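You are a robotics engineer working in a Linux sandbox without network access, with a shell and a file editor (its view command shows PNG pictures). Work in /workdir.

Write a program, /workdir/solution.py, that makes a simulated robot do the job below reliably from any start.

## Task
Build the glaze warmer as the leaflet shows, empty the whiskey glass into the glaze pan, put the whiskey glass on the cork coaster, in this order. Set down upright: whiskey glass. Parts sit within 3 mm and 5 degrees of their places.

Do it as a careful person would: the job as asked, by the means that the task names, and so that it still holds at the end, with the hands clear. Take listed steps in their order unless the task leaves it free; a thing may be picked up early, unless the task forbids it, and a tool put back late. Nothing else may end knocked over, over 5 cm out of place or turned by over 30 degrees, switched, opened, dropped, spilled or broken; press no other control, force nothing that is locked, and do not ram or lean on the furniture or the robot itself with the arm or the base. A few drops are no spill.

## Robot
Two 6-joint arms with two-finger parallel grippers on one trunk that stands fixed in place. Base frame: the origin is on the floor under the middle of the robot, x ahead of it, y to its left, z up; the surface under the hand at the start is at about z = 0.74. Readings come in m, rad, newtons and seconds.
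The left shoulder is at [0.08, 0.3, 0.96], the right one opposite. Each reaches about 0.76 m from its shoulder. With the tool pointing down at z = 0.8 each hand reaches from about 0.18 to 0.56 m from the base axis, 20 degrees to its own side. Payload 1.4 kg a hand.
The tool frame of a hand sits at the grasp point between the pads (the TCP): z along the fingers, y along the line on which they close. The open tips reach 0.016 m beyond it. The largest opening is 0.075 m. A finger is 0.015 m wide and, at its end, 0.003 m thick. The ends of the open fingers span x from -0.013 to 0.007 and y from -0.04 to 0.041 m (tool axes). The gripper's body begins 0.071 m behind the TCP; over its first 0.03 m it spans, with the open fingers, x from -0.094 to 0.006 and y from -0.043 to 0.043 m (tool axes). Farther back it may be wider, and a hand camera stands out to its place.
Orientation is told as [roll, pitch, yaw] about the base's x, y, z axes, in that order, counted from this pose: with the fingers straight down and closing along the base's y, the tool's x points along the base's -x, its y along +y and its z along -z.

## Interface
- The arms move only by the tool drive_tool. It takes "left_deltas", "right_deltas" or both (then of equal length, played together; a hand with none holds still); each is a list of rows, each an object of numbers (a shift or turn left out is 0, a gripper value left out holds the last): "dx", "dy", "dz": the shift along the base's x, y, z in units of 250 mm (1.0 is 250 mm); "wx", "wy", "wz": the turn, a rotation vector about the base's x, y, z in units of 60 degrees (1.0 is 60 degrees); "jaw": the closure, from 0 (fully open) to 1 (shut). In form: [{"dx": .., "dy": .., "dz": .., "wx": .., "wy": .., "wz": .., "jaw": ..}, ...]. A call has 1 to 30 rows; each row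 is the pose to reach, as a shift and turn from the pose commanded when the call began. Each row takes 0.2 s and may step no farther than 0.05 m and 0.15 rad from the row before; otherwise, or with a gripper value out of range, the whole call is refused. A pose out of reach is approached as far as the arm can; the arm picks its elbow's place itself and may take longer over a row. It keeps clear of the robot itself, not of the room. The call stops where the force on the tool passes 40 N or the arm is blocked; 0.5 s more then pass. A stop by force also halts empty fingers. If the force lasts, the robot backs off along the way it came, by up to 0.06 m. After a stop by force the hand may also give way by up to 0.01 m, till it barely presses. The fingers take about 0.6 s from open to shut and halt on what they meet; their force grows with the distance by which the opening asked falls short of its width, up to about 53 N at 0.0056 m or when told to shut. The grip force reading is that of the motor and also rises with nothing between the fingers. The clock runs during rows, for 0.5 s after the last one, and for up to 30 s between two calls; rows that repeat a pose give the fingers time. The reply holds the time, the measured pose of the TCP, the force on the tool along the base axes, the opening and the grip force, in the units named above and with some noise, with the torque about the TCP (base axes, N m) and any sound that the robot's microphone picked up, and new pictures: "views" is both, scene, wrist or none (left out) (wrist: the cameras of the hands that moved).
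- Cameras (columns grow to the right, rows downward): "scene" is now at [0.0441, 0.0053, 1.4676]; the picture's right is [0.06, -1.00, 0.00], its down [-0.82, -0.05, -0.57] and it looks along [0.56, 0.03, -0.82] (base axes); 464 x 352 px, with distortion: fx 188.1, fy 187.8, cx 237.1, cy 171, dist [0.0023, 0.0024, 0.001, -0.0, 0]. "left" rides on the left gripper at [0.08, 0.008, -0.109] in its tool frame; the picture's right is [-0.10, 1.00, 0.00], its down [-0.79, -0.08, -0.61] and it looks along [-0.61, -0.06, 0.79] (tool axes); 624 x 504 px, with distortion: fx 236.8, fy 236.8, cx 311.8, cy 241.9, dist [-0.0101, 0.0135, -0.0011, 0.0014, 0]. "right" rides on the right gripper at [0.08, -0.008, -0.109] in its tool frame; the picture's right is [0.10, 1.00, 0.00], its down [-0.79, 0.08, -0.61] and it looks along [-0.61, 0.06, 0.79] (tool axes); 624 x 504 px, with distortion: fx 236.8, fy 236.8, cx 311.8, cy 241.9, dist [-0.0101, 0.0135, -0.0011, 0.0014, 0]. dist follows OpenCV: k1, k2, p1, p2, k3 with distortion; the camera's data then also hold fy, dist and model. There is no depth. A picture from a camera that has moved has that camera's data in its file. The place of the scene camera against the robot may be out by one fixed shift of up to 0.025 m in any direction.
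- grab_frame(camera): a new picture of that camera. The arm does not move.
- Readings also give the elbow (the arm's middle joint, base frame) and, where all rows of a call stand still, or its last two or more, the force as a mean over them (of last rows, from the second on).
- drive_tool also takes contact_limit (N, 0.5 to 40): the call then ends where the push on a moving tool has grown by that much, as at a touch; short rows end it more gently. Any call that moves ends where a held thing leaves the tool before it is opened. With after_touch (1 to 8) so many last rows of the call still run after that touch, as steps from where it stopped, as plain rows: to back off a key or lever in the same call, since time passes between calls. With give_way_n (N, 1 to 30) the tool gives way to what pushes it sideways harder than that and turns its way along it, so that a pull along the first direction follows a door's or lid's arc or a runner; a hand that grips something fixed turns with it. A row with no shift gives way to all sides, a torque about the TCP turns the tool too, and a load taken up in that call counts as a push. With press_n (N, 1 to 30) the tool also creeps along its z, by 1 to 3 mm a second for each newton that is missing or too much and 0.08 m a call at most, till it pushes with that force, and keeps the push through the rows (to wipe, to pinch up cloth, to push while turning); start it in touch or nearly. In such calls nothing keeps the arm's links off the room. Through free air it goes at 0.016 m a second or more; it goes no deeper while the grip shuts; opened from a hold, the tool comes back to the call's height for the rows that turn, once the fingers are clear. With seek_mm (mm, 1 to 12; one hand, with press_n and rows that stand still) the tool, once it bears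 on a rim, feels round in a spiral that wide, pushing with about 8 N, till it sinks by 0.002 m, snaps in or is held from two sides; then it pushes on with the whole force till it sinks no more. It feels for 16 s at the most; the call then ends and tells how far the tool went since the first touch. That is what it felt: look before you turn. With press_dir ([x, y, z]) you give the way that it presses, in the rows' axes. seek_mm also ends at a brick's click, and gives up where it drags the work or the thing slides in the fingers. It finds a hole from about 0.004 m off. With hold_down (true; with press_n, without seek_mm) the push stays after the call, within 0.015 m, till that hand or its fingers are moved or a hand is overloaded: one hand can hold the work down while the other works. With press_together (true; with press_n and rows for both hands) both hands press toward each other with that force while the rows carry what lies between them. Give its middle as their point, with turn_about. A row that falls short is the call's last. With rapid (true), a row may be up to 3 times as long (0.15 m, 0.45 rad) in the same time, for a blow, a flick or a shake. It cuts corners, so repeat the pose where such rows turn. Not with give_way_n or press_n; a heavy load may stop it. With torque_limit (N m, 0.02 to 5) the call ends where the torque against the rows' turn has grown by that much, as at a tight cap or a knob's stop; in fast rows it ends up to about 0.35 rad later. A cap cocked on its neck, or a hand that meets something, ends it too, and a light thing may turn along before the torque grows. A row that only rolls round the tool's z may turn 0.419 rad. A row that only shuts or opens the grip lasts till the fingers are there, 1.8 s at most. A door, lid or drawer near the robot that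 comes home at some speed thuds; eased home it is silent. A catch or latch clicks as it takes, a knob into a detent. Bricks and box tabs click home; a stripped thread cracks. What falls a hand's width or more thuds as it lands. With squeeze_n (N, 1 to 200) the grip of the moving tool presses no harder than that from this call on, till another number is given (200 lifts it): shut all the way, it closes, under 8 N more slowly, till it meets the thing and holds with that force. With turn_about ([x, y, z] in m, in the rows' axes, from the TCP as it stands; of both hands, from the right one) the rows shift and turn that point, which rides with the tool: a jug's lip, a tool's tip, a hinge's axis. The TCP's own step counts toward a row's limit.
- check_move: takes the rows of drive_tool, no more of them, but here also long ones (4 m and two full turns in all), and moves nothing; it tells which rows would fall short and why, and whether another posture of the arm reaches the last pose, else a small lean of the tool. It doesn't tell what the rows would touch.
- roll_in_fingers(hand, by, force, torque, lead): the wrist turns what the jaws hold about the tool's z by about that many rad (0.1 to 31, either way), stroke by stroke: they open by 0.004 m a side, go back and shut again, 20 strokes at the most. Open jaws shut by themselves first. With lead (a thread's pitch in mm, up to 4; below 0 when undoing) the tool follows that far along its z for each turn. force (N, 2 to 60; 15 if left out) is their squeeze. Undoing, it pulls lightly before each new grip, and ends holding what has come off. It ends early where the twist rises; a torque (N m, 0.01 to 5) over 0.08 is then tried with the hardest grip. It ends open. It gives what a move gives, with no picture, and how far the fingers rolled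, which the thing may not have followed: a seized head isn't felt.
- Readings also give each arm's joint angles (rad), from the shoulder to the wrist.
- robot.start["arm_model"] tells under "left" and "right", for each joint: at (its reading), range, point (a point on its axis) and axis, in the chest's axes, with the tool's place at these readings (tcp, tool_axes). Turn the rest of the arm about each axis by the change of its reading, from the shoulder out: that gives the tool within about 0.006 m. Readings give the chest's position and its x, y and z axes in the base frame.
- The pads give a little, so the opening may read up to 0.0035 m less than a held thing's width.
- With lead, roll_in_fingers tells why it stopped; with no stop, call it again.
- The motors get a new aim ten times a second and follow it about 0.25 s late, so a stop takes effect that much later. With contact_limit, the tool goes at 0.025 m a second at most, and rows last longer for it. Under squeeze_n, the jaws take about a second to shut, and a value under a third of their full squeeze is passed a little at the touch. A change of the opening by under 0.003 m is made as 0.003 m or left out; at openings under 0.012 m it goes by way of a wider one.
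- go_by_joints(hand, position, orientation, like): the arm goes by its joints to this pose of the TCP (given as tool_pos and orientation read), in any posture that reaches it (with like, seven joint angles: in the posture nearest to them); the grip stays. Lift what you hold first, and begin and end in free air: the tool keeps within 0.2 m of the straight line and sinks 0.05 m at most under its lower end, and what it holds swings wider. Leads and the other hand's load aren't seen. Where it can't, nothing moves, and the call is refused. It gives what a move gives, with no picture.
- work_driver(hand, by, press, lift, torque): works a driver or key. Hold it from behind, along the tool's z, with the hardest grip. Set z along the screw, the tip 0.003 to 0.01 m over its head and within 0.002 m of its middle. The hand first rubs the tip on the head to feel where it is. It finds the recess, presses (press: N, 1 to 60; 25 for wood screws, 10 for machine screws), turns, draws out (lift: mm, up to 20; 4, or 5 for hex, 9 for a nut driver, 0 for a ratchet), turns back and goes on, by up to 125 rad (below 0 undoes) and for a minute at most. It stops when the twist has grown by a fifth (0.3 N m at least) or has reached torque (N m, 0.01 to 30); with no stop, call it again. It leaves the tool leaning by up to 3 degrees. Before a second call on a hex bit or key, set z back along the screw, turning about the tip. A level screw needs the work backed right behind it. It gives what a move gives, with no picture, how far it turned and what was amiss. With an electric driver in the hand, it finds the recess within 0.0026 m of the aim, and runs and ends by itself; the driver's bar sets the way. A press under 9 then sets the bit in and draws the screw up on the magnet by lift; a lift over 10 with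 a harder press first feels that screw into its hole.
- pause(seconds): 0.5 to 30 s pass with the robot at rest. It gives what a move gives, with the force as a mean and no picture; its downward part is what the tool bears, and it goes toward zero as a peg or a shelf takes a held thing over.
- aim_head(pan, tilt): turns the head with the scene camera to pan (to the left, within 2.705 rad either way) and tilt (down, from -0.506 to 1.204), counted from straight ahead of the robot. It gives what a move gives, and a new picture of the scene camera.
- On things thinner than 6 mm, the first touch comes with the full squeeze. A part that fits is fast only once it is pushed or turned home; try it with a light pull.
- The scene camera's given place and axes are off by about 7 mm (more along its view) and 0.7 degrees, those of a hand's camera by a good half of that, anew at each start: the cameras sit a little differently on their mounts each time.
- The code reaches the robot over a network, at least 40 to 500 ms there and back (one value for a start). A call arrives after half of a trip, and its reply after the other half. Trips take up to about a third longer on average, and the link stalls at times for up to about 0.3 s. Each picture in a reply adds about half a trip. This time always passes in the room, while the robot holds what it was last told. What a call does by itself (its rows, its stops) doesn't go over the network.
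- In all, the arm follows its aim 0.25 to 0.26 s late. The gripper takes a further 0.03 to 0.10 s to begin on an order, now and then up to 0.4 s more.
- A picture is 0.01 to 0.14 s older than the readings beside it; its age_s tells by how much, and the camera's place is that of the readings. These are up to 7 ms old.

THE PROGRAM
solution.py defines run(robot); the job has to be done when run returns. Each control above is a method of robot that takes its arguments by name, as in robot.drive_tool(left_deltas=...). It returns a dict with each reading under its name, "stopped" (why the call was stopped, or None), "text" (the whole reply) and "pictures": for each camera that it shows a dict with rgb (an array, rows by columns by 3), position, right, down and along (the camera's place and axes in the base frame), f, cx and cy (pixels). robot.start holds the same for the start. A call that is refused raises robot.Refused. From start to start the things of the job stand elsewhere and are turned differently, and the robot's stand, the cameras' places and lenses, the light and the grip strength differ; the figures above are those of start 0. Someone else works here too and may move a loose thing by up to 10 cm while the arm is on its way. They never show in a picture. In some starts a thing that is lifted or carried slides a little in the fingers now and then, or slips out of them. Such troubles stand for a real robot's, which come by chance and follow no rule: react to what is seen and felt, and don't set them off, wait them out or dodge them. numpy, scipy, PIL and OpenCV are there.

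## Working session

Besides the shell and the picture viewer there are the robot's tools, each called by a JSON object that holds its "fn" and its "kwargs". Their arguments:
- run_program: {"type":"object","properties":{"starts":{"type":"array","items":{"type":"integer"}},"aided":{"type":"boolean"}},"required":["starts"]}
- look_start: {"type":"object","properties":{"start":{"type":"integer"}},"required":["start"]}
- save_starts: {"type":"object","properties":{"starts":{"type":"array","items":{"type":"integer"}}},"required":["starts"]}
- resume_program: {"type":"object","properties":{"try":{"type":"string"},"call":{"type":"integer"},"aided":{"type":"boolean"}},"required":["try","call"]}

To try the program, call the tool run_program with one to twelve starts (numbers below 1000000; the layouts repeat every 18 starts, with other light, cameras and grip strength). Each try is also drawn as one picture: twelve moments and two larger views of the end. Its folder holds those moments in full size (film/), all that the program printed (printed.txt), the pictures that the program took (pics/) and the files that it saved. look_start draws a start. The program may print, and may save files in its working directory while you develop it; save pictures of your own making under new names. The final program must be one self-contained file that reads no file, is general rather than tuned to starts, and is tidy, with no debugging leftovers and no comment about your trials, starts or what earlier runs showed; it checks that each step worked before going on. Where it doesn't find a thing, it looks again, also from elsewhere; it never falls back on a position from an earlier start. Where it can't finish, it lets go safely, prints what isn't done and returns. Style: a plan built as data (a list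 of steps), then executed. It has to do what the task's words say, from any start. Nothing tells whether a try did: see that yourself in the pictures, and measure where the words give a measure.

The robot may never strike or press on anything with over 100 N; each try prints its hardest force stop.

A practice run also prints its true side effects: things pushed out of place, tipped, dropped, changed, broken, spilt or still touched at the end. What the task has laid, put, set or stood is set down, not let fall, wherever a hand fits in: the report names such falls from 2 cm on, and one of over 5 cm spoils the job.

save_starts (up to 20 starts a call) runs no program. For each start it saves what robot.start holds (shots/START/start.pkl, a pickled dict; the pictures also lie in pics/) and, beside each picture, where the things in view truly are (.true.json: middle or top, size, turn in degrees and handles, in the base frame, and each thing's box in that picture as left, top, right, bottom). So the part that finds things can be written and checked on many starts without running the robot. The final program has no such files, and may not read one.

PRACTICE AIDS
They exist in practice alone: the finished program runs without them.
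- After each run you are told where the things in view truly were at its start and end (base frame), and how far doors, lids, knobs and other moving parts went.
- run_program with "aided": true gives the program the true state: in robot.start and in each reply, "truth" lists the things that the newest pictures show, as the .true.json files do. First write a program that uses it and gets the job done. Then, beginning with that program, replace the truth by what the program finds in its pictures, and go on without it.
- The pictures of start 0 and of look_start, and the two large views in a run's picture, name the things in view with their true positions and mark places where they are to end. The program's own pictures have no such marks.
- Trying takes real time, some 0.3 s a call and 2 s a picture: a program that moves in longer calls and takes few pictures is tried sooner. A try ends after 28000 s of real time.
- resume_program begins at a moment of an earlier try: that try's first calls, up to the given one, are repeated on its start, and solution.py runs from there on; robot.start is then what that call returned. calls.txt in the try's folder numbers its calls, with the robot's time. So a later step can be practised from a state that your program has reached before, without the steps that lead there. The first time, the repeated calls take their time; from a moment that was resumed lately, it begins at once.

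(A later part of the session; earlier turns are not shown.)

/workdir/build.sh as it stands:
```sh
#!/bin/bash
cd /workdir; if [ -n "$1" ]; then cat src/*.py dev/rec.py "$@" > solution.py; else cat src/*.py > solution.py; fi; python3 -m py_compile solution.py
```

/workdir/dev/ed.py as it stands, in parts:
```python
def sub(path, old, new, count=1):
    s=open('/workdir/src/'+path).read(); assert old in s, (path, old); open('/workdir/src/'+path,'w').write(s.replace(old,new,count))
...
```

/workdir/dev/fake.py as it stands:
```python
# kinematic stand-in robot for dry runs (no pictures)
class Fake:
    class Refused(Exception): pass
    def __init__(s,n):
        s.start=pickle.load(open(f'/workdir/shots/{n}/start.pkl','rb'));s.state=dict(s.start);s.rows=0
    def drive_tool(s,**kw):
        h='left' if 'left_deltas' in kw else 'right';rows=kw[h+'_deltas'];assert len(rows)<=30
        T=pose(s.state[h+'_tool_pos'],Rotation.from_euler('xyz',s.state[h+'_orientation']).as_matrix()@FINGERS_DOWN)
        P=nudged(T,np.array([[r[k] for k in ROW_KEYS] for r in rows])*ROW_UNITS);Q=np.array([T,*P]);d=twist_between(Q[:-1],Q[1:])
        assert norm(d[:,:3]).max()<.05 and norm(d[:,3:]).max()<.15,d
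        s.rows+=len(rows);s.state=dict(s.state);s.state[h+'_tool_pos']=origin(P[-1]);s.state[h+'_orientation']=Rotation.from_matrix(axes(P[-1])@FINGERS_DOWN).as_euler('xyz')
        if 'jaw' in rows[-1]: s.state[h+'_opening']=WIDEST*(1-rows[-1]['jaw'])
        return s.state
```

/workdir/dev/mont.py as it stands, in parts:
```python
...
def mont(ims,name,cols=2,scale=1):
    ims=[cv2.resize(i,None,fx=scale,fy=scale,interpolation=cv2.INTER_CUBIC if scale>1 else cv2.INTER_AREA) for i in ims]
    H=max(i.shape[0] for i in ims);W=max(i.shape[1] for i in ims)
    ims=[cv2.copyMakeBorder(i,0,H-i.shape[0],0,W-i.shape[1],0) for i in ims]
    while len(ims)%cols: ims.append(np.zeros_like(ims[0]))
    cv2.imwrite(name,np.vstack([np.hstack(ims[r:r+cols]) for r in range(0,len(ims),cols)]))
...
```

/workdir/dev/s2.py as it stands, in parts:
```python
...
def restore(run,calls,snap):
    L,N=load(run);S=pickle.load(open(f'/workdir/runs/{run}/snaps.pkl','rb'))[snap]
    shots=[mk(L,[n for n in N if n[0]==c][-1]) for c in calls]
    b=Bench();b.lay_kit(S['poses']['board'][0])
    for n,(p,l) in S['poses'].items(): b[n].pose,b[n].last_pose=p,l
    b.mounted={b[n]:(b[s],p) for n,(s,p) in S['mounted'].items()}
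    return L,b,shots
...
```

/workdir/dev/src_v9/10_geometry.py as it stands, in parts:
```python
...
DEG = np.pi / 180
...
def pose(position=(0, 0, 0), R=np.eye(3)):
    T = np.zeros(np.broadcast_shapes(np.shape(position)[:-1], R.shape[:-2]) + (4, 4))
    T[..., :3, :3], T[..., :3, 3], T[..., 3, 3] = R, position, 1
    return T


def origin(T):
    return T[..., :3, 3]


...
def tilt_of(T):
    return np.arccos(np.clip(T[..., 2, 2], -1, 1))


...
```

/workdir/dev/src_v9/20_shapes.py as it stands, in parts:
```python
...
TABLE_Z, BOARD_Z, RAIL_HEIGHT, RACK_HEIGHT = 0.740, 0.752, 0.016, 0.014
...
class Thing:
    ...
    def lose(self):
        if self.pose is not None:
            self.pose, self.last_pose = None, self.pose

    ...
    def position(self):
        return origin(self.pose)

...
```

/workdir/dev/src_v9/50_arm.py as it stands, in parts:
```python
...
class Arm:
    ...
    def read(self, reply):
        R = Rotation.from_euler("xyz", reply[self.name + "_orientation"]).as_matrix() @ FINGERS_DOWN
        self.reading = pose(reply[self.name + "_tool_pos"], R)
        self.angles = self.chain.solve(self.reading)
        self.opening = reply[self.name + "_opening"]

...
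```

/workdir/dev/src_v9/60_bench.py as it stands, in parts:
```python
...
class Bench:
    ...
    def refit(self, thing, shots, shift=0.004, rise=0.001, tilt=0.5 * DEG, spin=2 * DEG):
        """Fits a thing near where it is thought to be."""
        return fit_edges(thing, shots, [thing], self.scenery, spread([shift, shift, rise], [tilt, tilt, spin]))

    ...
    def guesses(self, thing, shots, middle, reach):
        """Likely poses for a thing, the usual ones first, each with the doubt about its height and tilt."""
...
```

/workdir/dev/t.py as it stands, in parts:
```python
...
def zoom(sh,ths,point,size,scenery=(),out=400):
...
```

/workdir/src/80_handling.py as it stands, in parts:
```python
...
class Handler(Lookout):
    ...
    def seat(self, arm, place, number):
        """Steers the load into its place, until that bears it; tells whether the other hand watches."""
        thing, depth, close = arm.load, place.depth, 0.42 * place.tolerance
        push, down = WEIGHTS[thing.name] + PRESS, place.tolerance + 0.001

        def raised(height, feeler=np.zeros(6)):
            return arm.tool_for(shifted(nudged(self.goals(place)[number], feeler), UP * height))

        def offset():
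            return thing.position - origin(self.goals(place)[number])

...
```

{"fn": "run_program", "kwargs": {"starts": [239,224,225,226,227,228,229,230], "aided": true}}

```text
start 239: the program ran to its end; ended at 470 s after 180 calls; force stops 0; side effects: none; picture: runs/025_start239/film.png
truly, at the start (base frame, m): fuel can middle [0.427, 0.018, 0.772], turned 92.0 degrees; side frame middle [0.358, -0.215, 0.797], turned 0.0 degrees; side frame middle [0.406, -0.215, 0.797], turned 0.0 degrees; top plate middle [0.562, -0.22, 0.774], turned -90.0 degrees; glaze pan middle [0.518, 0.15, 0.794], turned -180.0 degrees; whiskey glass middle [0.338, 0.044, 0.792], turned 82.0 degrees; cork coaster middle [0.37, 0.197, 0.755], turned -90.0 degrees; white prep board middle [0.492, -0.035, 0.754], turned -90.0 degrees; warmer base middle [0.552, -0.035, 0.76], turned -90.0 degrees
truly, at the end (base frame, m): fuel can middle [0.553, -0.036, 0.778], turned 43.0 degrees; side frame middle [0.552, -0.095, 0.8], turned -90.0 degrees; side frame middle [0.552, 0.025, 0.8], turned -91.0 degrees; top plate middle [0.562, -0.22, 0.774], turned -90.0 degrees; glaze pan middle [0.517, 0.153, 0.794], turned -179.0 degrees; whiskey glass middle [0.338, 0.044, 0.792], turned 82.0 degrees; cork coaster middle [0.37, 0.197, 0.755], turned -90.0 degrees
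Trouble trying to stand a side frame in the left holes: [68] dropped on purpose
Trouble trying to stand a side frame in the right holes: [141] dropped on purpose
calls 180 sim time 469.6 cpu 56.1

start 224: the program ran to its end; ended at 536 s after 178 calls; force stops 0; side effects: none; picture: runs/025_start224/film.png
truly, at the start (base frame, m): fuel can middle [0.287, -0.152, 0.772], turned 171.0 degrees; side frame middle [0.308, -0.265, 0.797], turned 0.0 degrees; side frame middle [0.356, -0.265, 0.797], turned 0.0 degrees; top plate middle [0.512, -0.27, 0.774], turned -90.0 degrees; glaze pan middle [0.468, 0.1, 0.794], turned -180.0 degrees; whiskey glass middle [0.316, 0.06, 0.792], turned -179.0 degrees; cork coaster middle [0.304, 0.203, 0.753], turned 0.0 degrees; white prep board middle [0.442, -0.085, 0.754], turned -90.0 degrees; warmer base middle [0.502, -0.085, 0.76], turned -90.0 degrees; glaze warmer leaflet middle [0.768, -0.063, 0.873], turned -101.0 degrees
truly, at the end (base frame, m): fuel can middle [0.502, -0.085, 0.778], turned -178.0 degrees; side frame middle [0.501, -0.145, 0.8], turned -90.0 degrees; side frame middle [0.502, -0.025, 0.8], turned -90.0 degrees; top plate middle [0.512, -0.27, 0.774], turned -90.0 degrees; glaze pan middle [0.468, 0.1, 0.794], turned 180.0 degrees; whiskey glass middle [0.316, 0.06, 0.792], turned -179.0 degrees; cork coaster middle [0.304, 0.203, 0.753], turned 0.0 degrees
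Trouble trying to stand a side frame in the left holes: [63] dropped on purpose
Trouble trying to stand a side frame in the left holes: [86] the far frame does not show in the fingers
Trouble trying to stand a side frame in the right holes: [138] dropped on purpose
calls 178 sim time 535.3 cpu 57.3

start 225: the program ran to its end; ended at 628 s after 219 calls; force stops 0; side effects: none; picture: runs/025_start225/film.png
truly, at the start (base frame, m): fuel can middle [0.436, -0.18, 0.772], turned 86.0 degrees; side frame middle [0.408, -0.315, 0.797], turned 0.0 degrees; side frame middle [0.456, -0.315, 0.797], turned 0.0 degrees; top plate middle [0.612, -0.32, 0.774], turned -90.0 degrees; glaze pan middle [0.583, 0.18, 0.787], turned 41.0 degrees; whiskey glass middle [0.376, -0.091, 0.792], turned -118.0 degrees; cork coaster middle [0.389, 0.111, 0.755], turned 103.0 degrees; white prep board middle [0.542, -0.135, 0.754], turned -90.0 degrees; warmer base middle [0.602, -0.135, 0.76], turned -90.0 degrees
truly, at the end (base frame, m): fuel can middle [0.602, -0.135, 0.778], turned 39.0 degrees; side frame middle [0.602, -0.075, 0.8], turned 90.0 degrees; side frame middle [0.602, -0.195, 0.8], turned 90.0 degrees; top plate middle [0.612, -0.32, 0.774], turned -90.0 degrees; glaze pan middle [0.583, 0.181, 0.787], turned 41.0 degrees; whiskey glass middle [0.376, -0.091, 0.792], turned -118.0 degrees; cork coaster middle [0.389, 0.111, 0.755], turned 103.0 degrees
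Trouble trying to put the fuel can into the recess of the base: [23] the fingers have missed the can
   [48] STOPPED stopped in row 8 (right hand): the held thing left the tool; the commanded pose is now the measured one
Trouble trying to put the fuel can into the recess of the base: [48] the right hand was stopped: stopped in row 8 (right hand): the held thing left the tool; the commanded pose is now the measured one
Trouble trying to stand a side frame in the left holes: [103] dropped on purpose
Trouble trying to stand a side frame in the right holes: [159] dropped on purpose
   [179] STOPPED stopped in row 9 (right hand): the held thing left the tool; the commanded pose is now the measured one
Trouble trying to stand a side frame in the right holes: [179] the right hand was stopped: stopped in row 9 (right hand): the held thing left the tool; the commanded pose is now the measured one
calls 219 sim time 628.1 cpu 91.5

start 226: the program ran to its end; ended at 590 s after 212 calls; force stops 0; side effects: none; picture: runs/025_start226/film.png
truly, at the start (base frame, m): fuel can middle [0.385, -0.041, 0.772], turned -46.0 degrees; side frame middle [0.408, -0.165, 0.797], turned 0.0 degrees; side frame middle [0.456, -0.165, 0.797], turned 0.0 degrees; top plate middle [0.612, -0.17, 0.774], turned -90.0 degrees; glaze pan middle [0.568, 0.2, 0.794], turned -180.0 degrees; whiskey glass middle [0.414, 0.057, 0.792], turned -175.0 degrees; cork coaster middle [0.42, 0.247, 0.755], turned -90.0 degrees; white prep board middle [0.542, 0.015, 0.754], turned -90.0 degrees; warmer base middle [0.602, 0.015, 0.76], turned -90.0 degrees
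truly, at the end (base frame, m): fuel can middle [0.602, 0.014, 0.778], turned -37.0 degrees; side frame middle [0.601, -0.045, 0.8], turned -90.0 degrees; side frame middle [0.602, 0.075, 0.8], turned -90.0 degrees; top plate middle [0.612, -0.17, 0.774], turned -90.0 degrees; glaze pan middle [0.568, 0.2, 0.794], turned 180.0 degrees; whiskey glass middle [0.414, 0.057, 0.792], turned -175.0 degrees; cork coaster middle [0.42, 0.247, 0.755], turned -90.0 degrees
   [28] STOPPED stopped in row 4 (left hand): the held thing left the tool; the commanded pose is now the measured one
Trouble trying to put the fuel can into the recess of the base: [28] the left hand was stopped: stopped in row 4 (left hand): the held thing left the tool; the commanded pose is now the measured one
Trouble trying to stand a side frame in the left holes: [86] dropped on purpose
   [155] STOPPED stopped in row 17 (right hand): the held thing left the tool; the commanded pose is now the measured one
Trouble trying to stand a side frame in the right holes: [155] the right hand was stopped: stopped in row 17 (right hand): the held thing left the tool; the commanded pose is now the measured one
calls 212 sim time 589.5 cpu 68.1

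start 227: the program ran to its end; ended at 395 s after 153 calls; force stops 0; side effects: none; picture: runs/025_start227/film.png
truly, at the start (base frame, m): fuel can middle [0.298, -0.167, 0.772], turned 94.0 degrees; side frame middle [0.308, -0.265, 0.797], turned 0.0 degrees; side frame middle [0.356, -0.265, 0.797], turned 0.0 degrees; top plate middle [0.512, -0.27, 0.774], turned -90.0 degrees; glaze pan middle [0.468, 0.1, 0.794], turned -180.0 degrees; whiskey glass middle [0.327, 0.015, 0.792], turned -90.0 degrees; cork coaster middle [0.287, 0.112, 0.755], turned -70.0 degrees; white prep board middle [0.442, -0.085, 0.754], turned -90.0 degrees; warmer base middle [0.502, -0.085, 0.76], turned -90.0 degrees; glaze warmer leaflet middle [0.743, -0.085, 0.873], turned -88.0 degrees
truly, at the end (base frame, m): fuel can middle [0.503, -0.085, 0.778], turned 114.0 degrees; side frame middle [0.502, -0.145, 0.8], turned -90.0 degrees; side frame middle [0.502, -0.025, 0.8], turned -90.0 degrees; top plate middle [0.512, -0.27, 0.774], turned -90.0 degrees; glaze pan middle [0.468, 0.1, 0.794], turned -180.0 degrees; whiskey glass middle [0.327, 0.015, 0.792], turned -90.0 degrees; cork coaster middle [0.287, 0.112, 0.755], turned -70.0 degrees
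   [60] STOPPED stopped in row 30 (right hand): the held thing left the tool; the commanded pose is now the measured one
Trouble trying to stand a side frame in the left holes: [60] the right hand was stopped: stopped in row 30 (right hand): the held thing left the tool; the commanded pose is now the measured one
   [112] STOPPED stopped in row 4 (right hand): the held thing left the tool; the commanded pose is now the measured one
Trouble trying to stand a side frame in the right holes: [112] the right hand was stopped: stopped in row 4 (right hand): the held thing left the tool; the commanded pose is now the measured one
calls 153 sim time 394.9 cpu 51.9

start 228: the program ran to its end; ended at 502 s after 180 calls; force stops 0; side effects: none; picture: runs/025_start228/film.png
truly, at the start (base frame, m): fuel can middle [0.226, -0.118, 0.772], turned -164.0 degrees; side frame middle [0.258, -0.315, 0.797], turned 0.0 degrees; side frame middle [0.306, -0.315, 0.797], turned 0.0 degrees; top plate middle [0.462, -0.32, 0.774], turned -90.0 degrees; glaze pan middle [0.418, 0.05, 0.794], turned -180.0 degrees; whiskey glass middle [0.227, 0.003, 0.792], turned -150.0 degrees; cork coaster middle [0.27, 0.097, 0.755], turned -90.0 degrees; white prep board middle [0.392, -0.135, 0.754], turned -90.0 degrees; warmer base middle [0.452, -0.135, 0.76], turned -90.0 degrees; glaze warmer leaflet middle [0.709, -0.105, 0.873], turned -84.0 degrees
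truly, at the end (base frame, m): fuel can middle [0.452, -0.136, 0.778], turned -66.0 degrees; side frame middle [0.452, -0.195, 0.8], turned 90.0 degrees; side frame middle [0.453, -0.074, 0.8], turned -90.0 degrees; top plate middle [0.462, -0.32, 0.774], turned -90.0 degrees; glaze pan middle [0.418, 0.05, 0.794], turned -180.0 degrees; whiskey glass middle [0.227, 0.003, 0.792], turned -150.0 degrees; cork coaster middle [0.27, 0.097, 0.755], turned -90.0 degrees
Trouble trying to stand a side frame in the left holes: [67] dropped on purpose
Trouble trying to stand a side frame in the right holes: [139] dropped on purpose
calls 180 sim time 502.1 cpu 53.8

start 229: the program ran to its end; ended at 558 s after 193 calls; force stops 0; side effects: none; picture: runs/025_start229/film.png
truly, at the start (base frame, m): fuel can middle [0.275, -0.139, 0.772], turned -134.0 degrees; side frame middle [0.308, -0.265, 0.797], turned 0.0 degrees; side frame middle [0.356, -0.265, 0.797], turned 0.0 degrees; top plate middle [0.512, -0.27, 0.774], turned -90.0 degrees; glaze pan middle [0.468, 0.1, 0.794], turned -180.0 degrees; whiskey glass middle [0.281, 0.046, 0.792], turned -109.0 degrees; cork coaster middle [0.32, 0.147, 0.755], turned -90.0 degrees; white prep board middle [0.442, -0.085, 0.754], turned -90.0 degrees; warmer base middle [0.502, -0.085, 0.76], turned -90.0 degrees; glaze warmer leaflet middle [0.738, -0.087, 0.873], turned -91.0 degrees
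truly, at the end (base frame, m): fuel can middle [0.501, -0.086, 0.778], turned -113.0 degrees; side frame middle [0.501, -0.145, 0.8], turned 90.0 degrees; side frame middle [0.501, -0.025, 0.8], turned 90.0 degrees; top plate middle [0.512, -0.27, 0.774], turned -90.0 degrees; glaze pan middle [0.513, 0.058, 0.794], turned -179.0 degrees; whiskey glass middle [0.281, 0.046, 0.792], turned -109.0 degrees; cork coaster middle [0.32, 0.147, 0.755], turned -90.0 degrees
Trouble trying to stand a side frame in the left holes: [48] no longer in place: pan
Trouble trying to stand a side frame in the left holes: [73] dropped on purpose
   [140] STOPPED stopped in row 17 (right hand): the held thing left the tool; the commanded pose is now the measured one
Trouble trying to stand a side frame in the right holes: [140] the right hand was stopped: stopped in row 17 (right hand): the held thing left the tool; the commanded pose is now the measured one
calls 193 sim time 557.5 cpu 64.3

start 230: the program ran to its end; ended at 506 s after 187 calls; force stops 0; side effects: none; picture: runs/025_start230/film.png
truly, at the start (base frame, m): fuel can middle [0.349, -0.049, 0.772], turned 129.0 degrees; side frame middle [0.358, -0.165, 0.797], turned 0.0 degrees; side frame middle [0.406, -0.165, 0.797], turned 0.0 degrees; top plate middle [0.562, -0.17, 0.774], turned -90.0 degrees; glaze pan middle [0.542, 0.289, 0.794], turned 77.0 degrees; whiskey glass middle [0.343, 0.107, 0.792], turned 144.0 degrees; cork coaster middle [0.37, 0.247, 0.755], turned -90.0 degrees; white prep board middle [0.492, 0.015, 0.754], turned -90.0 degrees; warmer base middle [0.552, 0.015, 0.76], turned -90.0 degrees
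truly, at the end (base frame, m): fuel can middle [0.552, 0.014, 0.778], turned 129.0 degrees; side frame middle [0.551, -0.045, 0.8], turned 90.0 degrees; side frame middle [0.552, 0.076, 0.8], turned -90.0 degrees; top plate middle [0.562, -0.17, 0.774], turned -90.0 degrees; glaze pan middle [0.542, 0.289, 0.794], turned 77.0 degrees; whiskey glass middle [0.343, 0.107, 0.792], turned 144.0 degrees; cork coaster middle [0.37, 0.247, 0.755], turned -90.0 degrees
Trouble trying to stand a side frame in the left holes: [62] dropped on purpose
Trouble trying to stand a side frame in the right holes: [133] dropped on purpose
calls 187 sim time 505.4 cpu 57.3
```

```bash
cd /workdir; grep -v "base share\|plate share\|frame share\|pan share\|glass share\|coaster share" runs/025_start225/dbg.txt | sed -n 8,34p | cut -c1-170; cat dev/q8.py | head -20; python3 dev/stat.py 025 | cut -c1-90
```

```text
[14] search pan (array([0.5475, 0.1322, 0.7522]), 41, 14)
[14] search glass (array([ 0.3738, -0.0996,  0.7527]), 0, 0)
[14] search coaster (array([0.3868, 0.101 , 0.7517]), 0, 0)
[16]   fit [16] camera share 0.99 of 218 (0.5 -1.5 1.1 mm, -0.3 0.1 -0.1 deg) sd (0.6 0.9 0.5 mm, 0.1 0.1 0.1 deg)
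[16]   fit [16] can share 0.87 of 48 (-0.0 0.2 0.0 mm, -0.1 -0.1 -0.0 deg) sd (0.4 0.4 0.8 mm, 0.5 0.5 2.0 deg)
[17] fingers right 0.0751 0.1 [-0.2, -1.1, -0.1]
[19] ease right () err (1.6 0.7 3.2 mm, 0.2 -0.3 -0.0 deg) F [0.4, 0.3, -0.7]
[20]   fit [20] camera share 0.96 of 188 (1.3 0.4 -0.1 mm, -0.1 0.2 -0.0 deg) sd (0.7 0.5 0.9 mm, 0.1 0.1 0.1 deg)
[20]   fit [20] can share 0.86 of 60 (-0.0 0.0 -0.3 mm, 0.1 -0.0 0.0 deg) sd (0.4 0.4 0.5 mm, 0.4 0.4 2.0 deg)
[20]   fit [20] can share 0.86 of 60 (-0.0 0.0 -0.3 mm, 0.1 -0.0 0.0 deg) sd (0.4 0.4 0.5 mm, 0.4 0.4 2.0 deg)
[22] ease right () err (0.8 0.7 1.6 mm, 0.0 -0.1 0.3 deg) F [0.6, -0.9, 0.6]
[23] fingers right 0.0000 29.4 [0.6, 0.3, 0.0]
[23] TROUBLE the fingers have missed the can
[24] fingers right 0.0748 0.1 [0.5, 0.1, -0.3]
[27]   fit [27] camera share 0.96 of 259 (0.8 1.3 0.4 mm, 0.2 -0.1 0.1 deg) sd (0.6 0.7 0.6 mm, 0.1 0.1 0.1 deg)
[29]   fit [29] camera share 0.84 of 207 (1.0 -0.1 0.1 mm, 0.1 -0.2 -0.2 deg) sd (0.5 0.9 0.7 mm, 0.1 0.1 0.1 deg)
[31]   fit [31] camera share 0.92 of 228 (0.2 -0.3 1.5 mm, -0.0 0.0 0.1 deg) sd (0.6 0.9 0.9 mm, 0.1 0.1 0.1 deg)
[31] search near frame (array([ 0.4545, -0.3244,  0.7662]), 90, 0)
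[31]    truth side frame [0.408, -0.315, 0.797] 0.0 0 [0.757, 0.837]
[31]    truth side frame [0.456, -0.315, 0.797] 0.0 0 [0.757, 0.837]
[31] search far frame (array([ 0.4058, -0.3241,  0.7664]), -90, 0)
[31]    truth side frame [0.408, -0.315, 0.797] 0.0 0 [0.757, 0.837]
[31]    truth side frame [0.456, -0.315, 0.797] 0.0 0 [0.757, 0.837]
[31] search can None
[31]    truth fuel can [0.453, -0.111, 0.772] 92.0 0 [0.752, 0.792]
[33]   fit [33] camera share 0.99 of 246 (-0.5 -1.3 0.3 mm, 0.2 -0.3 -0.2 deg) sd (0.6 0.5 0.4 mm, 0.1 0.1 0.1 deg)
[35]   fit [35] camera share 0.97 of 203 (0.8 0.3 -0.6 mm, -0.1 0.0 0.2 deg) sd (0.6 0.6 0.7 mm, 0.1 0.1 0.1 deg)
exec(open('/workdir/dev/ev.py').read())
for d in sorted(glob.glob('/workdir/runs/'+sys.argv[1])):
    if not os.path.exists(d+'/log.pkl'): continue
    L,N=pickle.load(open(d+'/log.pkl','rb'));prev={};o=[]
    for i,(n,k,r) in enumerate(L):
        for t in r.get('truth',[]):
            nm=t['name'].split()[-1]
            if nm in ('pan','base') and (nm=='base' or abs(t['foot_top_z'][0]-.835)<.002):
                v=(*np.rint(np.array(t['centre'][:2])*1e3).astype(int).tolist(),t['yaw'])
                if prev.get(nm)!=v: o.append('%d(%.0fs):%s%s'%(i,r['time_s'],nm,v))
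                prev[nm]=v
    print(d.split('/')[-1],' '.join(o))
025_start224 can 0.0/0/0/0 frame+1 0.0/0/0/0 frame-1 1.0/0/0/0 plate 185.3/-63/0/0 pan 185
025_start225 can 0.0/0/-0/0 frame+1 0.0/0/0/0 frame-1 0.0/0/0/0 plate 185.3/-63/0/0 pan 29
025_start226 can 1.0/0/0/0 frame+1 0.0/0/0/180 frame-1 1.0/0/0/180 plate 185.3/-63/0/0 pan
025_start227 can 1.0/0/-0/0 frame+1 0.0/0/0/0 frame-1 0.0/0/0/0 plate 185.3/-63/0/0 pan 18
025_start228 can 1.0/0/-0/0 frame+1 1.4/0/0/180 frame-1 0.0/0/0/0 plate 185.3/-63/0/0 pan 
025_start229 can 1.4/0/0/0 frame+1 1.0/0/0/180 frame-1 1.0/0/0/0 plate 185.3/-63/0/0 pan 1
025_start230 can 1.0/0/-0/0 frame+1 1.0/0/0/180 frame-1 1.0/0/0/180 plate 185.3/-63/0/0 pa
025_start239 can 1.4/0/-0/0 frame+1 0.0/0/-1/0 frame-1 0.0/0/0/0 plate 185.3/-63/0/0 pan 1
```

```bash
cd /workdir; grep -n "search\|truth" runs/025_start225/dbg.txt | sed -n 12,20p | cut -c1-150; cat > dev/s10.py <<'EOF'
__name__='x';exec(open('/workdir/dev/s2.py').read())
L,b,shots=restore('025_start225',[27,29,31],1);f=b['can'];f.lose()
print(f.last_pose[:3,3]);middle=np.r_[origin(f.last_pose)[:2],BOARD_Z]
for number,(f.pose,rise,tilt) in enumerate(b.guesses(f,shots,middle,(.15,.15))):
    fit=b.refit(f,shots,rise=rise,tilt=tilt,spin=3*DEG);print(f.position.round(3),round(tilt_of(f.pose)/DEG),'%.2f %.0f'%(fit.share,fit.matched));f.pose=None
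    if number>4: break
f.pose=pose((.451,-.12,.752))
mont([zoom(sh,[f],(.451,-.12,.77),.25,b.scenery,400) for sh in shots],'/workdir/v/m.png',3,1)
EOF
export OMP_NUM_THREADS=1; python3 dev/s10.py
```

```text
48:[31]    truth fuel can [0.453, -0.111, 0.772] 92.0 0 [0.752, 0.792]
52:[37] search can (array([ 0.4508, -0.1201,  0.7526]), 0, 0)
53:[37]    truth fuel can [0.453, -0.111, 0.772] 92.0 0 [0.752, 0.792]
83:[56] search can (array([ 0.4465, -0.1207,  0.7522]), 0, 0)
84:[56]    truth fuel can [0.448, -0.111, 0.772] 99.0 0 [0.752, 0.792]
154:[86]    truth fuel can [0.602, -0.135, 0.778] 39.0 0 [0.758, 0.798]
191:[111] search far frame (array([ 0.5905, -0.0935,  0.7774]), 179, 0)
192:[111]    truth side frame [0.593, -0.085, 0.809] 90.0 0 [0.769, 0.849]
193:[111]    truth side frame [0.456, -0.315, 0.797] 0.0 0 [0.757, 0.837]
[ 0.435  -0.1885  0.7543]
[ 0.451 -0.12   0.753] 0 0.84 103
[ 0.493 -0.313  0.752] 0 0.32 14
[ 0.381 -0.039  0.752] 0 0.00 0
[ 0.489 -0.291  0.752] 0 0.17 10
[ 0.493 -0.331  0.752] 0 0.23 14
[ 0.369 -0.11   0.752] 0 0.22 20
```

```bash
cd /workdir; for r in 218 223 217; do echo == $r; sed -n '/===== set the whiskey/,$p' runs/024_start$r/dbg.txt | grep -v "camera share\|base share" | cut -c1-150; done
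```

```text
== 218
[265] ===== set the whiskey glass on the coaster t 749.2
[265] -- seat glass right grip z-lean 61
[267] ease right () (0.6 -5.5 63.2 mm, -0.8 -0.9 -0.0 deg) F [-0.2, -0.5, -0.5]
[270]   fit [269, 270] glass share 0.57 of 98 (-2.7 -2.0 -0.6 mm, -0.2 0.4 -0.0 deg) sd (0.4 0.4 0.1 mm, 0.5 0.4 0.8 deg)
[270]   fit [269, 270] glass share 0.57 of 98 (-2.8 -2.0 -0.6 mm, -0.1 0.5 -0.0 deg) sd (0.4 0.4 0.1 mm, 0.5 0.5 1.6 deg)
[270] measured (-1.7 -9.2 61.9 mm, -1.1 -0.6 -0.0 deg)
[270]   fit [269, 270] coaster share 0.85 of 90 (0.4 -0.7 0.5 mm, 0.4 -0.3 0.0 deg) sd (0.3 0.2 0.2 mm, 0.3 0.3 2.0 deg)
[271] ease right () (0.5 0.7 10.4 mm, 0.3 -0.2 -0.1 deg) F [0.5, -0.1, -1.4]
[273]   fit [272, 273] glass share 0.59 of 102 (-1.0 -1.5 -0.5 mm, -0.7 -0.2 0.0 deg) sd (0.4 0.5 0.1 mm, 0.4 0.4 0.8 deg)
[273]   fit [272, 273] glass share 0.61 of 104 (-1.0 -2.0 -0.6 mm, -1.2 -0.4 0.0 deg) sd (0.5 0.5 0.1 mm, 0.4 0.4 1.6 deg)
[273] measured (0.5 -3.1 9.9 mm, -0.7 -0.4 -0.0 deg)
[273]   fit [272, 273] coaster share 0.72 of 69 (-0.1 -1.3 0.6 mm, -0.1 0.4 -0.0 deg) sd (0.3 0.3 0.2 mm, 0.3 0.4 2.0 deg)
[274] ease right () (0.9 1.7 3.7 mm, 0.6 -0.5 -0.0 deg) F [0.1, -0.5, -1.2]
[275] ease right (3.5,) (1.1 1.1 1.5 mm, 0.9 -0.6 -0.2 deg) F [0.7, -1.0, 1.6]
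[277]   fit [276, 277] glass share 0.59 of 104 (-1.3 -0.5 0.7 mm, -0.8 0.9 0.0 deg) sd (0.5 0.5 0.1 mm, 0.4 0.4 0.8 deg)
[277]   fit [276, 277] glass share 0.63 of 104 (0.5 2.5 -0.2 mm, 1.1 -0.6 -0.1 deg) sd (0.4 0.4 0.1 mm, 0.4 0.4 1.6 deg)
[277]   fit [277] glass share 0.61 of 70 (-0.1 -0.0 -0.1 mm, -0.0 -0.0 0.0 deg) sd (0.5 0.9 0.8 mm, 0.3 0.3 0.3 deg)
[277] measured (-0.3 0.7 2.1 mm, 0.1 0.3 -0.2 deg)
[277]   fit [277] coaster share 0.78 of 41 (-1.5 1.8 0.2 mm, -0.0 0.1 -0.0 deg) sd (0.4 0.8 0.9 mm, 0.5 0.5 2.0 deg)
[277]   fit [277] coaster share 0.63 of 41 (-0.0 -0.0 0.0 mm, -0.0 0.0 -0.0 deg) sd (0.2 0.2 0.2 mm, 0.1 0.0 0.1 deg)
[278] fingers right 0.0750 0.0 [0.2, 0.0, -0.2]
[283]   fit [280, 283] glass share 0.76 of 175 (0.5 1.7 -1.0 mm, -0.4 0.6 0.0 deg) sd (0.5 0.5 0.2 mm, 0.3 0.4 2.0 deg)
[283]    truth whiskey glass [0.401, 0.122, 0.798] -106.0 0 [0.758, 0.838]
== 223
[201] ===== set the whiskey glass on the coaster t 501.9
[201] -- seat glass right grip z-lean 61
[203] ease right () (0.4 -4.7 60.5 mm, -0.8 -0.8 0.2 deg) F [0.1, 0.0, -1.2]
[206]   fit [205, 206] glass share 0.54 of 101 (-1.7 -1.5 0.5 mm, -0.6 0.9 -0.0 deg) sd (0.4 0.4 0.1 mm, 0.4 0.4 0.8 deg)
[206]   fit [205, 206] glass share 0.54 of 100 (-2.0 -1.5 0.5 mm, -0.6 1.1 -0.0 deg) sd (0.4 0.4 0.1 mm, 0.4 0.4 1.6 deg)
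[206] measured (-1.6 -6.8 59.7 mm, -1.4 0.1 0.2 deg)
[206]   fit [205, 206] coaster share 0.78 of 85 (-0.2 -0.4 -0.4 mm, -0.2 -0.1 0.0 deg) sd (0.2 0.2 0.2 mm, 0.3 0.3 2.0 deg)
[207] ease right () (0.1 -0.6 8.9 mm, -0.2 -0.2 0.1 deg) F [0.0, -0.6, -0.2]
[209]   fit [208, 209] glass share 0.71 of 107 (-0.6 -1.4 1.4 mm, -1.8 0.7 0.0 deg) sd (0.4 0.4 0.1 mm, 0.3 0.4 0.8 deg)
[209] measured (-0.6 -2.3 9.7 mm, -2.0 0.5 0.1 deg)
[209]   fit [208, 209] coaster share 0.95 of 69 (-0.3 0.4 -0.3 mm, 0.3 -0.2 -0.0 deg) sd (0.2 0.3 0.1 mm, 0.3 0.2 2.0 deg)
[210] ease right () (1.8 1.5 3.3 mm, 0.4 -0.3 0.1 deg) F [0.0, 0.3, -2.7]
[211] ease right (3.5,) (1.3 1.7 2.0 mm, 0.7 -0.6 0.0 deg) F [0.3, -0.1, 2.0]
[213]   fit [212, 213] glass share 0.68 of 107 (-0.1 -0.4 -1.2 mm, 0.2 -0.3 -0.0 deg) sd (0.4 0.4 0.1 mm, 0.4 0.4 0.8 deg)
[213]   fit [212, 213] glass share 0.69 of 106 (-0.0 -0.5 -1.2 mm, 0.1 -0.3 -0.0 deg) sd (0.4 0.5 0.1 mm, 0.4 0.4 1.6 deg)
[213] measured (1.3 1.7 1.9 mm, 1.0 -0.9 0.0 deg)
[213]   fit [212, 213] coaster share 0.89 of 67 (-0.0 0.2 -0.6 mm, 0.1 0.1 -0.0 deg) sd (0.3 0.3 0.2 mm, 0.3 0.2 2.0 deg)
[214] fingers right 0.0745 0.1 [-1.1, 0.9, 1.3]
[219]   fit [216, 219] glass share 0.87 of 183 (1.1 2.2 -1.7 mm, -1.1 0.4 -0.0 deg) sd (0.4 0.4 0.2 mm, 0.3 0.3 2.0 deg)
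[219]    truth whiskey glass [0.365, 0.187, 0.798] -55.0 0 [0.758, 0.838]
== 217
[250] ===== set the whiskey glass on the coaster t 594.3
[250] -- seat glass right grip z-lean 60
[252] ease right () (0.1 -0.1 65.4 mm, 0.3 -0.5 -0.0 deg) F [-0.2, 0.2, -1.0]
[253]   fit [253] glass share 0.77 of 33 (0.1 0.2 0.1 mm, 0.1 -0.0 0.0 deg) sd (0.8 0.4 0.1 mm, 0.5 0.6 0.8 deg)
[253] measured (1.7 -0.0 66.1 mm, 0.4 -0.5 0.1 deg)
[253]   fit [253] coaster share 1.00 of 29 (2.6 1.6 -0.5 mm, -0.1 -0.2 -0.0 deg) sd (1.2 0.4 0.5 mm, 0.4 0.5 2.0 deg)
[253]   fit [253] coaster share 0.26 of 28 (0.0 -0.0 0.0 mm, -0.0 -0.0 -0.0 deg) sd (0.2 0.2 0.2 mm, 0.0 0.0 0.1 deg)
[254] ease right () (-0.6 -1.1 6.4 mm, 0.3 -0.2 0.0 deg) F [-0.4, -2.1, -0.2]
[255]   fit [255] glass share 0.73 of 33 (-1.0 0.3 -0.8 mm, -0.2 -0.5 -0.0 deg) sd (0.8 0.4 0.1 mm, 0.5 0.6 0.8 deg)
[255] measured (-2.2 -1.4 5.8 mm, -0.3 -0.7 0.3 deg)
[255]   fit [255] coaster share 0.99 of 27 (-1.4 0.1 0.2 mm, -0.4 -0.1 -0.0 deg) sd (0.9 0.4 0.3 mm, 0.2 0.3 2.0 deg)
[256] ease right () (0.0 -0.1 1.3 mm, -0.0 -0.5 0.0 deg) F [0.0, -2.2, -0.9]
[257] ease right (3.5,) (1.5 -1.3 0.6 mm, -0.6 -1.0 0.0 deg) F [-0.4, 1.7, 3.0]
[258]   fit [258] glass share 0.71 of 33 (1.0 -0.1 0.8 mm, 0.1 0.4 0.0 deg) sd (0.9 0.4 0.2 mm, 0.5 0.6 0.8 deg)
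[258] measured (2.1 -1.4 2.2 mm, -0.5 -0.6 0.1 deg)
[258]   fit [258] coaster share 0.99 of 27 (-1.5 -0.1 0.2 mm, -0.3 -0.2 -0.0 deg) sd (1.1 0.4 0.3 mm, 0.2 0.3 2.0 deg)
[259] fingers right 0.0747 0.0 [0.8, -0.5, 1.1]
[264]   fit [262, 264] glass share 0.91 of 206 (-1.0 0.0 -3.1 mm, 0.2 0.7 -0.0 deg) sd (0.4 0.4 0.3 mm, 0.3 0.3 2.0 deg)
[264]    truth whiskey glass [0.422, 0.096, 0.798] -171.0 0 [0.758, 0.838]
```

```bash
cd /workdir; python3 - <<'EOF'
exec(open('/workdir/dev/ed.py').read())
sub('80_handling.py', "0.42 * place.tolerance", "0.42 * min(place.tolerance, 0.003)")
EOF
awk -F'[][]' '$2>=76 && $2<=124' runs/023_start210/dbg.txt | grep -v "camera share\|base share\|pan share\|glass share\|coaster share\|plate share" | cut -c1-150
```

```text
[76]   fit [75, 76] far frame share 0.79 of 98 (0.2 0.2 0.3 mm, -0.0 -0.4 0.0 deg) sd (0.5 0.5 0.6 mm, 0.4 0.7 0.5 deg)
[76] measured (0.8 0.6 7.2 mm, -0.2 -1.0 0.2 deg)
[76]   fit [75, 76] near frame share 0.00 of 0 (0.0 0.0 0.0 mm, 0.0 0.0 0.0 deg) sd (4.0 4.0 1.0 mm, 0.5 0.5 2.0 deg)
[77] ease right (-4.5,) (2.2 1.1 8.1 mm, 0.2 -0.8 0.0 deg) F [-1.3, -0.7, 1.2]
[79] ease right () (-1.8 -0.9 14.6 mm, -0.2 0.2 -0.1 deg) F [-0.4, -0.2, -2.3]
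[80] ease right () (-0.3 -0.2 17.3 mm, 0.0 -0.1 -0.1 deg) F [-1.0, -0.8, -1.7]
[82]   fit [81, 82] far frame share 0.84 of 127 (-0.3 -0.2 -0.1 mm, -0.0 0.4 -0.0 deg) sd (0.5 0.2 0.5 mm, 0.3 0.6 0.2 deg)
[82] measured (-0.7 -1.6 16.3 mm, -0.1 0.3 -0.0 deg)
[82]   fit [81, 82] near frame share 0.00 of 0 (0.0 0.0 0.0 mm, 0.0 0.0 0.0 deg) sd (4.0 4.0 1.0 mm, 0.5 0.5 2.0 deg)
[83] ease right () (1.0 -0.2 15.3 mm, -0.2 -0.1 0.1 deg) F [-0.1, 1.4, -2.5]
[84] ease right () (1.0 0.7 7.3 mm, 0.0 -0.5 0.0 deg) F [-0.9, -0.7, -1.6]
[85] ease right (4.5,) (0.8 -0.9 6.3 mm, -0.2 -0.8 0.0 deg) F [-2.3, 0.0, 4.5]
[87]   fit [86, 87] far frame share 0.79 of 98 (-0.0 0.2 0.2 mm, -0.0 -0.3 0.0 deg) sd (0.5 0.5 0.6 mm, 0.4 0.7 0.5 deg)
[87] measured (0.6 0.5 7.0 mm, -0.2 -1.1 0.1 deg)
[87]   fit [86, 87] near frame share 0.00 of 0 (0.0 0.0 0.0 mm, 0.0 0.0 0.0 deg) sd (4.0 4.0 1.0 mm, 0.5 0.5 2.0 deg)
[88] ease right (-4.5,) (1.8 0.9 7.8 mm, 0.3 -0.8 -0.1 deg) F [-2.0, -0.8, 0.9]
[90] ease right () (-0.8 -0.3 15.3 mm, 0.1 0.2 0.1 deg) F [-1.2, -0.4, -2.2]
[92]   fit [91, 92] far frame share 0.81 of 104 (0.3 0.3 0.0 mm, 0.1 0.0 0.2 deg) sd (0.4 0.5 0.6 mm, 0.4 0.6 0.5 deg)
[92] measured (-0.5 -1.1 14.8 mm, 0.1 0.3 0.3 deg)
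[92]   fit [91, 92] near frame share 0.00 of 0 (0.0 0.0 0.0 mm, 0.0 0.0 0.0 deg) sd (4.0 4.0 1.0 mm, 0.5 0.5 2.0 deg)
[93] ease right () (1.6 0.4 7.7 mm, 0.3 -0.6 1.6 deg) F [-0.5, -0.4, -1.4]
[94] ease right (4.5,) (1.0 0.3 6.5 mm, 0.1 -1.0 0.2 deg) F [-2.3, -0.6, 3.4]
[96]   fit [95, 96] far frame share 0.80 of 122 (-0.3 -0.5 -0.2 mm, -0.1 0.1 -0.2 deg) sd (0.5 0.2 0.5 mm, 0.3 0.7 0.2 deg)
[96] measured (0.8 0.3 6.9 mm, -0.1 -0.8 0.0 deg)
[96]   fit [95, 96] near frame share 0.00 of 0 (0.0 0.0 0.0 mm, 0.0 0.0 0.0 deg) sd (4.0 4.0 1.0 mm, 0.5 0.5 2.0 deg)
[97] ease right (-4.5,) (1.5 1.0 7.7 mm, 0.3 -0.7 -0.1 deg) F [-1.4, -0.2, -1.0]
[99] ease right () (-0.6 -0.9 17.3 mm, 0.1 -0.1 -0.1 deg) F [1.2, 0.8, -1.8]
[101]   fit [100, 101] far frame share 0.83 of 126 (-0.0 0.1 -0.0 mm, 0.1 0.3 0.0 deg) sd (0.4 0.2 0.5 mm, 0.3 0.6 0.2 deg)
[101] measured (-1.6 -0.7 16.0 mm, 0.0 0.3 0.0 deg)
[101]   fit [100, 101] near frame share 0.00 of 0 (0.0 0.0 0.0 mm, 0.0 0.0 0.0 deg) sd (4.0 4.0 1.0 mm, 0.5 0.5 2.0 deg)
[102] ease right () (0.4 0.4 15.7 mm, 0.2 -0.0 2.3 deg) F [-0.4, -0.3, -2.6]
[103] ease right () (0.1 0.7 15.2 mm, -0.0 0.3 2.2 deg) F [0.0, -0.5, -2.1]
[104] ease right () (2.8 2.0 7.9 mm, 0.2 -0.5 2.4 deg) F [-0.8, 0.4, -0.3]
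[105] ease right (4.5,) (4.1 0.6 6.7 mm, 0.2 -1.2 0.1 deg) F [-0.6, -0.1, 3.6]
[107]   fit [106, 107] far frame share 0.79 of 102 (-1.4 0.1 0.8 mm, -0.1 1.1 0.1 deg) sd (0.5 0.5 0.6 mm, 0.4 0.7 0.5 deg)
[107] measured (3.2 0.8 8.3 mm, 0.1 -0.0 0.2 deg)
[107]   fit [106, 107] near frame share 0.00 of 0 (0.0 0.0 0.0 mm, 0.0 0.0 0.0 deg) sd (4.0 4.0 1.0 mm, 0.5 0.5 2.0 deg)
[108] ease right (-4.5,) (4.0 1.2 9.5 mm, 0.4 -1.1 0.1 deg) F [0.1, 0.1, -0.5]
[109] TROUBLE the far frame does not go into its place
[110] -- seat far frame right grip z-lean 31
[113] ease right () (-2.7 -1.3 50.3 mm, -0.4 0.8 -0.2 deg) F [-0.8, 0.2, -2.8]
[116]   fit [115, 116] far frame share 0.78 of 129 (-0.1 0.5 0.1 mm, 0.1 0.7 0.5 deg) sd (0.5 0.2 0.4 mm, 0.3 0.7 0.2 deg)
[116] measured (-3.3 -2.0 49.4 mm, -0.3 1.5 0.3 deg)
[116]   fit [115, 116] near frame share 0.75 of 30 (0.0 -0.0 0.0 mm, -0.0 0.0 0.4 deg) sd (0.6 3.9 1.0 mm, 0.5 0.5 0.6 deg)
[117] ease right () (-0.5 -0.0 16.0 mm, 0.0 -0.2 0.1 deg) F [0.4, -1.0, -3.4]
[119]   fit [118, 119] far frame share 0.80 of 123 (-0.1 -0.2 -0.3 mm, -0.2 -0.1 -0.1 deg) sd (0.6 0.2 0.5 mm, 0.3 0.8 0.2 deg)
[119] measured (-0.5 -1.0 15.2 mm, -0.3 -0.1 0.0 deg)
[119]   fit [118, 119] near frame share 0.82 of 30 (0.2 -0.1 0.0 mm, 0.0 -0.0 0.5 deg) sd (0.6 3.8 1.0 mm, 0.5 0.4 0.5 deg)
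[120] ease right () (-0.2 -1.1 3.2 mm, -0.1 -0.1 -0.1 deg) F [0.5, -1.0, -2.9]
[121] ease right (4.5,) (-0.4 -0.8 -1.3 mm, -0.2 -0.3 0.1 deg) F [-0.9, -0.1, 1.7]
[123]   fit [122, 123] far frame share 0.83 of 113 (0.0 -0.0 0.3 mm, 0.0 -0.3 0.0 deg) sd (0.7 0.3 0.5 mm, 0.3 0.9 0.3 deg)
[123] measured (-0.2 -0.6 -0.7 mm, -0.1 -0.5 0.1 deg)
[123]   fit [122, 123] near frame share 0.80 of 29 (0.1 -0.0 0.0 mm, 0.0 -0.1 0.3 deg) sd (0.6 3.8 1.0 mm, 0.5 0.4 0.5 deg)
[124] fingers right 0.0296 0.1 [-0.4, 0.5, 0.3]
```

```bash
cd /workdir; ./build.sh; awk 'length>120{print FILENAME": "FNR}' solution.py; python3 - <<'EOF'
import ast,re,collections
src=open('/workdir/solution.py').read();t=ast.parse(src)
words=collections.Counter(re.findall(r'[A-Za-z_]\w*',src))
names=set()
for n in ast.walk(t):
    if isinstance(n,(ast.FunctionDef,ast.ClassDef)): names.add(n.name)
    if isinstance(n,ast.Name) and isinstance(n.ctx,ast.Store): names.add(n.id)
    if isinstance(n,ast.Attribute) and isinstance(n.ctx,ast.Store): names.add(n.attr)
print('once:',[n for n in names if words[n]<2])
for f in ast.walk(t):
    if isinstance(f,ast.FunctionDef):
        st={n.id for n in ast.walk(f) if isinstance(n,ast.Name) and isinstance(n.ctx,ast.Store)}|{a.arg for a in f.args.args}
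        ld={n.id for n in ast.walk(f) if isinstance(n,ast.Name) and isinstance(n.ctx,ast.Load)}
        u=st-ld-{'_','self'}
        if u: print(f.name,u)
print(len(src.split('\n')))
EOF
grep -n -i "start\b.*[0-9]\|trial\|earlier run\|debug\|TODO" solution.py | head; cat src/40_kinematics.py
```

```text
once: ['__getitem__', 'run']
2202
279:                middle = -(start[:, :2] * ray[:, :2]).sum(1) / square
280:                chord = np.sqrt(np.maximum(middle ** 2 - ((start[:, :2] ** 2).sum(1) - half[..., 0] ** 2) / square, 0))
651:    start, sign = mover.pose, -1 if isinstance(mover, Shot) else 1
1148:        return self.calibration.tool(np.linspace(start, end, 2 + int(np.abs(end - start).max() / 0.03)))
1167:            return shifted(T, UP * (max(start[2, 3], end[2, 3]) + rise - T[2, 3]) + pull * inward)
# ------------------------------------------------------------------------------------- kinematics

JOINTS = [0, 1, 3, 4, 5, 6]
ARM_RADII = np.array([0.045, 0.045, 0.045, 0.036, 0.036, 0.036])


class Chain:
    """An arm as its motors tell it: a swivel, three joints in one upright plane, a swing and a roll.

    Its angles are zero with all links pointing straight up and the swing and roll in their middle.
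    """

    def __init__(self, model, chest):
        points = np.array(model["point"])[JOINTS] + chest
        axis = unit(np.array(model["axis"])[JOINTS])
        wrist = points[5] + axis[5] * ((points[4] - points[5]) @ axis[5])
        tool = pose(np.array(model["tcp"]) + chest, orthonormal(np.array(model["tool_axes"]).T))
        self.shoulder = np.r_[points[0, :2], points[1, 2]]
        self.outset = norm(points[1] - self.shoulder)
        self.lengths = norm(np.diff([*points[1:4], wrist], axis=0))
        self.wrist_in_tool = carry(inverse(tool), wrist)
        sense = np.sign((axis * [UP, Y_AXIS, Y_AXIS, Y_AXIS, -X_AXIS, -UP]).sum(1))
        travel = (np.array(model["range"]).T - model["at"])[:, JOINTS]
        self.limits = self.solve(tool) + np.sort(sense * travel, axis=0)

    def joints(self, angles):
        """Where the shoulder, the elbow, the end of the forearm and the wrist are."""
        out = np.stack([np.cos(angles[..., :1]), np.sin(angles[..., :1]), 0 * angles[..., :1]], -1)
        pitch = np.cumsum(angles[..., 1:4], -1)[..., None]
        links = self.lengths[:, None] * (np.sin(pitch) * out + np.cos(pitch) * UP)
        return self.shoulder + np.cumsum(np.concatenate([self.outset * out, links], -2), -2)

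    def balls(self, angles):
        """Centres of balls, ARM_RADII wide, that fill the forearm and the swing motor beside the wrist."""
        _, elbow, end, wrist = np.moveaxis(self.joints(angles), -2, 0)
        across = np.stack([-np.sin(angles[..., 0]), np.cos(angles[..., 0]), 0 * angles[..., 0]], -1)
        ahead = np.cross(unit(wrist - end), across)
        forearm = [end + share * (elbow - end) for share in (0, 0.25, 0.5)]
        return np.stack(forearm + [(end + wrist) / 2 + 0.035 * ahead, wrist + 0.05 * ahead, wrist + 0.07 * ahead], -2)

    def forward(self, angles):
        R = (turn(times(angles[..., 0], UP)) @ turn(times(angles[..., 1:4].sum(-1) - np.pi, Y_AXIS))
             @ turn(times(angles[..., 4], -X_AXIS)) @ turn(times(angles[..., 5], -UP)) @ FINGERS_DOWN)
        return pose(self.joints(angles)[..., 3, :] - R @ self.wrist_in_tool, R)

    def solve(self, tool):
        """Joint angles for a tool pose; out of reach, the elbow comes out stretched."""
        wrist = carry(tool, self.wrist_in_tool) - self.shoulder
        swivel = np.arctan2(wrist[..., 1], wrist[..., 0])
        R = turn(times(swivel, -UP)) @ axes(tool) @ FINGERS_DOWN
        pitch = np.arctan2(R[..., 0, 2], R[..., 2, 2]) + np.pi
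        swing, roll = np.arcsin(np.clip(R[..., 1, 2], -1, 1)), -np.arctan2(R[..., 1, 0], R[..., 1, 1])
        upper, fore, last = self.lengths
        out, up = norm(wrist[..., :2]) - self.outset - last * np.sin(pitch), wrist[..., 2] - last * np.cos(pitch)
        elbow = np.arccos(np.clip((out ** 2 + up ** 2 - upper ** 2 - fore ** 2) / (2 * upper * fore), -1, 1))
        lift = np.arctan2(out, up) - np.arctan2(fore * np.sin(elbow), upper + fore * np.cos(elbow))
        return np.stack([swivel, lift, elbow, pitch - lift - elbow, swing, roll], -1)

    def slack(self, angles):
        """How far the nearest joint is from its end, or the elbow or wrist from lining up."""
        ends = np.minimum(angles - self.limits[0], self.limits[1] - angles).min(-1)
        return np.minimum(ends, np.minimum(0.5 * (angles[..., 2] - 0.2), 1.35 - np.abs(angles[..., 4])))


class Calibration:
    """A Kalman filter for where the tool truly is at given joint readings.

    Its state holds joint offsets, a shift and tilt of the shoulder, a twist of the tool, the sag of
    shoulder and elbow, and a remainder that holds only near the present posture.
    """

    OFFSETS, SHOULDER, TOOL, SAG, LOCAL = slice(0, 6), slice(6, 12), slice(12, 18), slice(18, 20), slice(20, 26)
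    LOCAL_SPREAD = np.r_[[0.0015] * 3, [0.003] * 3]

    def __init__(self, chain):
        self.chain = chain
        self.state = np.zeros(26)
        self.covariance = np.diag(np.r_[0.012, 0.012, 0.015, 0.035, 0.035, 0.035,
                                        0.014, 0.014, 0.005, 0.003, 0.003, 0.008,
                                        [0.0015] * 3, [0.003] * 3, 0.02, 0.03, self.LOCAL_SPREAD] ** 2)

    def tool(self, angles, state=None):
        state = self.state if state is None else state
        joints = self.chain.joints(angles)
        levers = norm(joints[..., 3:, :2] - joints[..., :2, :2]) - [0.4, 0.25]
        angles = angles + state[..., self.OFFSETS] + (state[..., self.SAG] * levers) @ np.eye(6)[1:3]
        shoulder = pose(self.chain.shoulder)
        tool = nudged(shoulder, state[..., self.SHOULDER]) @ inverse(shoulder) @ self.chain.forward(angles)
        return nudged(tool @ nudged(pose(), state[..., self.TOOL]), state[..., self.LOCAL])

    def angles_for(self, target):
        """The joint readings that truly put the tool at a pose."""
        angles = self.chain.solve(target)
        for _ in range(3):
            angles = self.chain.solve(nudged(target, twist_between(self.tool(angles), self.chain.forward(angles))))
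        return angles

    def rates(self, angles, mount):
        """Twist of the camera per unit of each state."""
        varied = self.tool(angles, self.state + 1e-5 * np.eye(len(self.state)))
        return twist_between(self.tool(angles) @ mount, varied @ mount).T / 1e-5

    def age(self, distance):
        """Forgets the local remainder as the hand moves on."""
        keep = np.ones(len(self.state))
        keep[self.LOCAL] = 0.97 * np.exp(-distance / 0.2)
        self.state *= keep
        self.covariance *= np.outer(keep, keep)
        self.covariance[self.LOCAL, self.LOCAL] += np.diag((1 - keep[self.LOCAL] ** 2) * self.LOCAL_SPREAD ** 2)

    def widened(self, doubt):
        """The covariance with a larger doubt about the local remainder."""
        covariance = self.covariance.copy()
        covariance[self.LOCAL, self.LOCAL] += np.diag((doubt * self.LOCAL_SPREAD) ** 2)
        return covariance

    def learn(self, rates, fit, covariance):
        prior = rates @ covariance @ rates.T
        gain = covariance @ rates.T @ np.linalg.inv(prior)
        self.state = self.state + gain @ fit.twist
        self.covariance = covariance - gain @ (prior - fit.covariance) @ gain.T
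```

```bash
cd /workdir; ./build.sh; cp solution.py dev/final_v1.py; rm -rf dev/src_v9; cp -r src dev/src_v9; md5sum solution.py
```

```text
662e6aa2147c8df09dea073c63cb0208  solution.py
```

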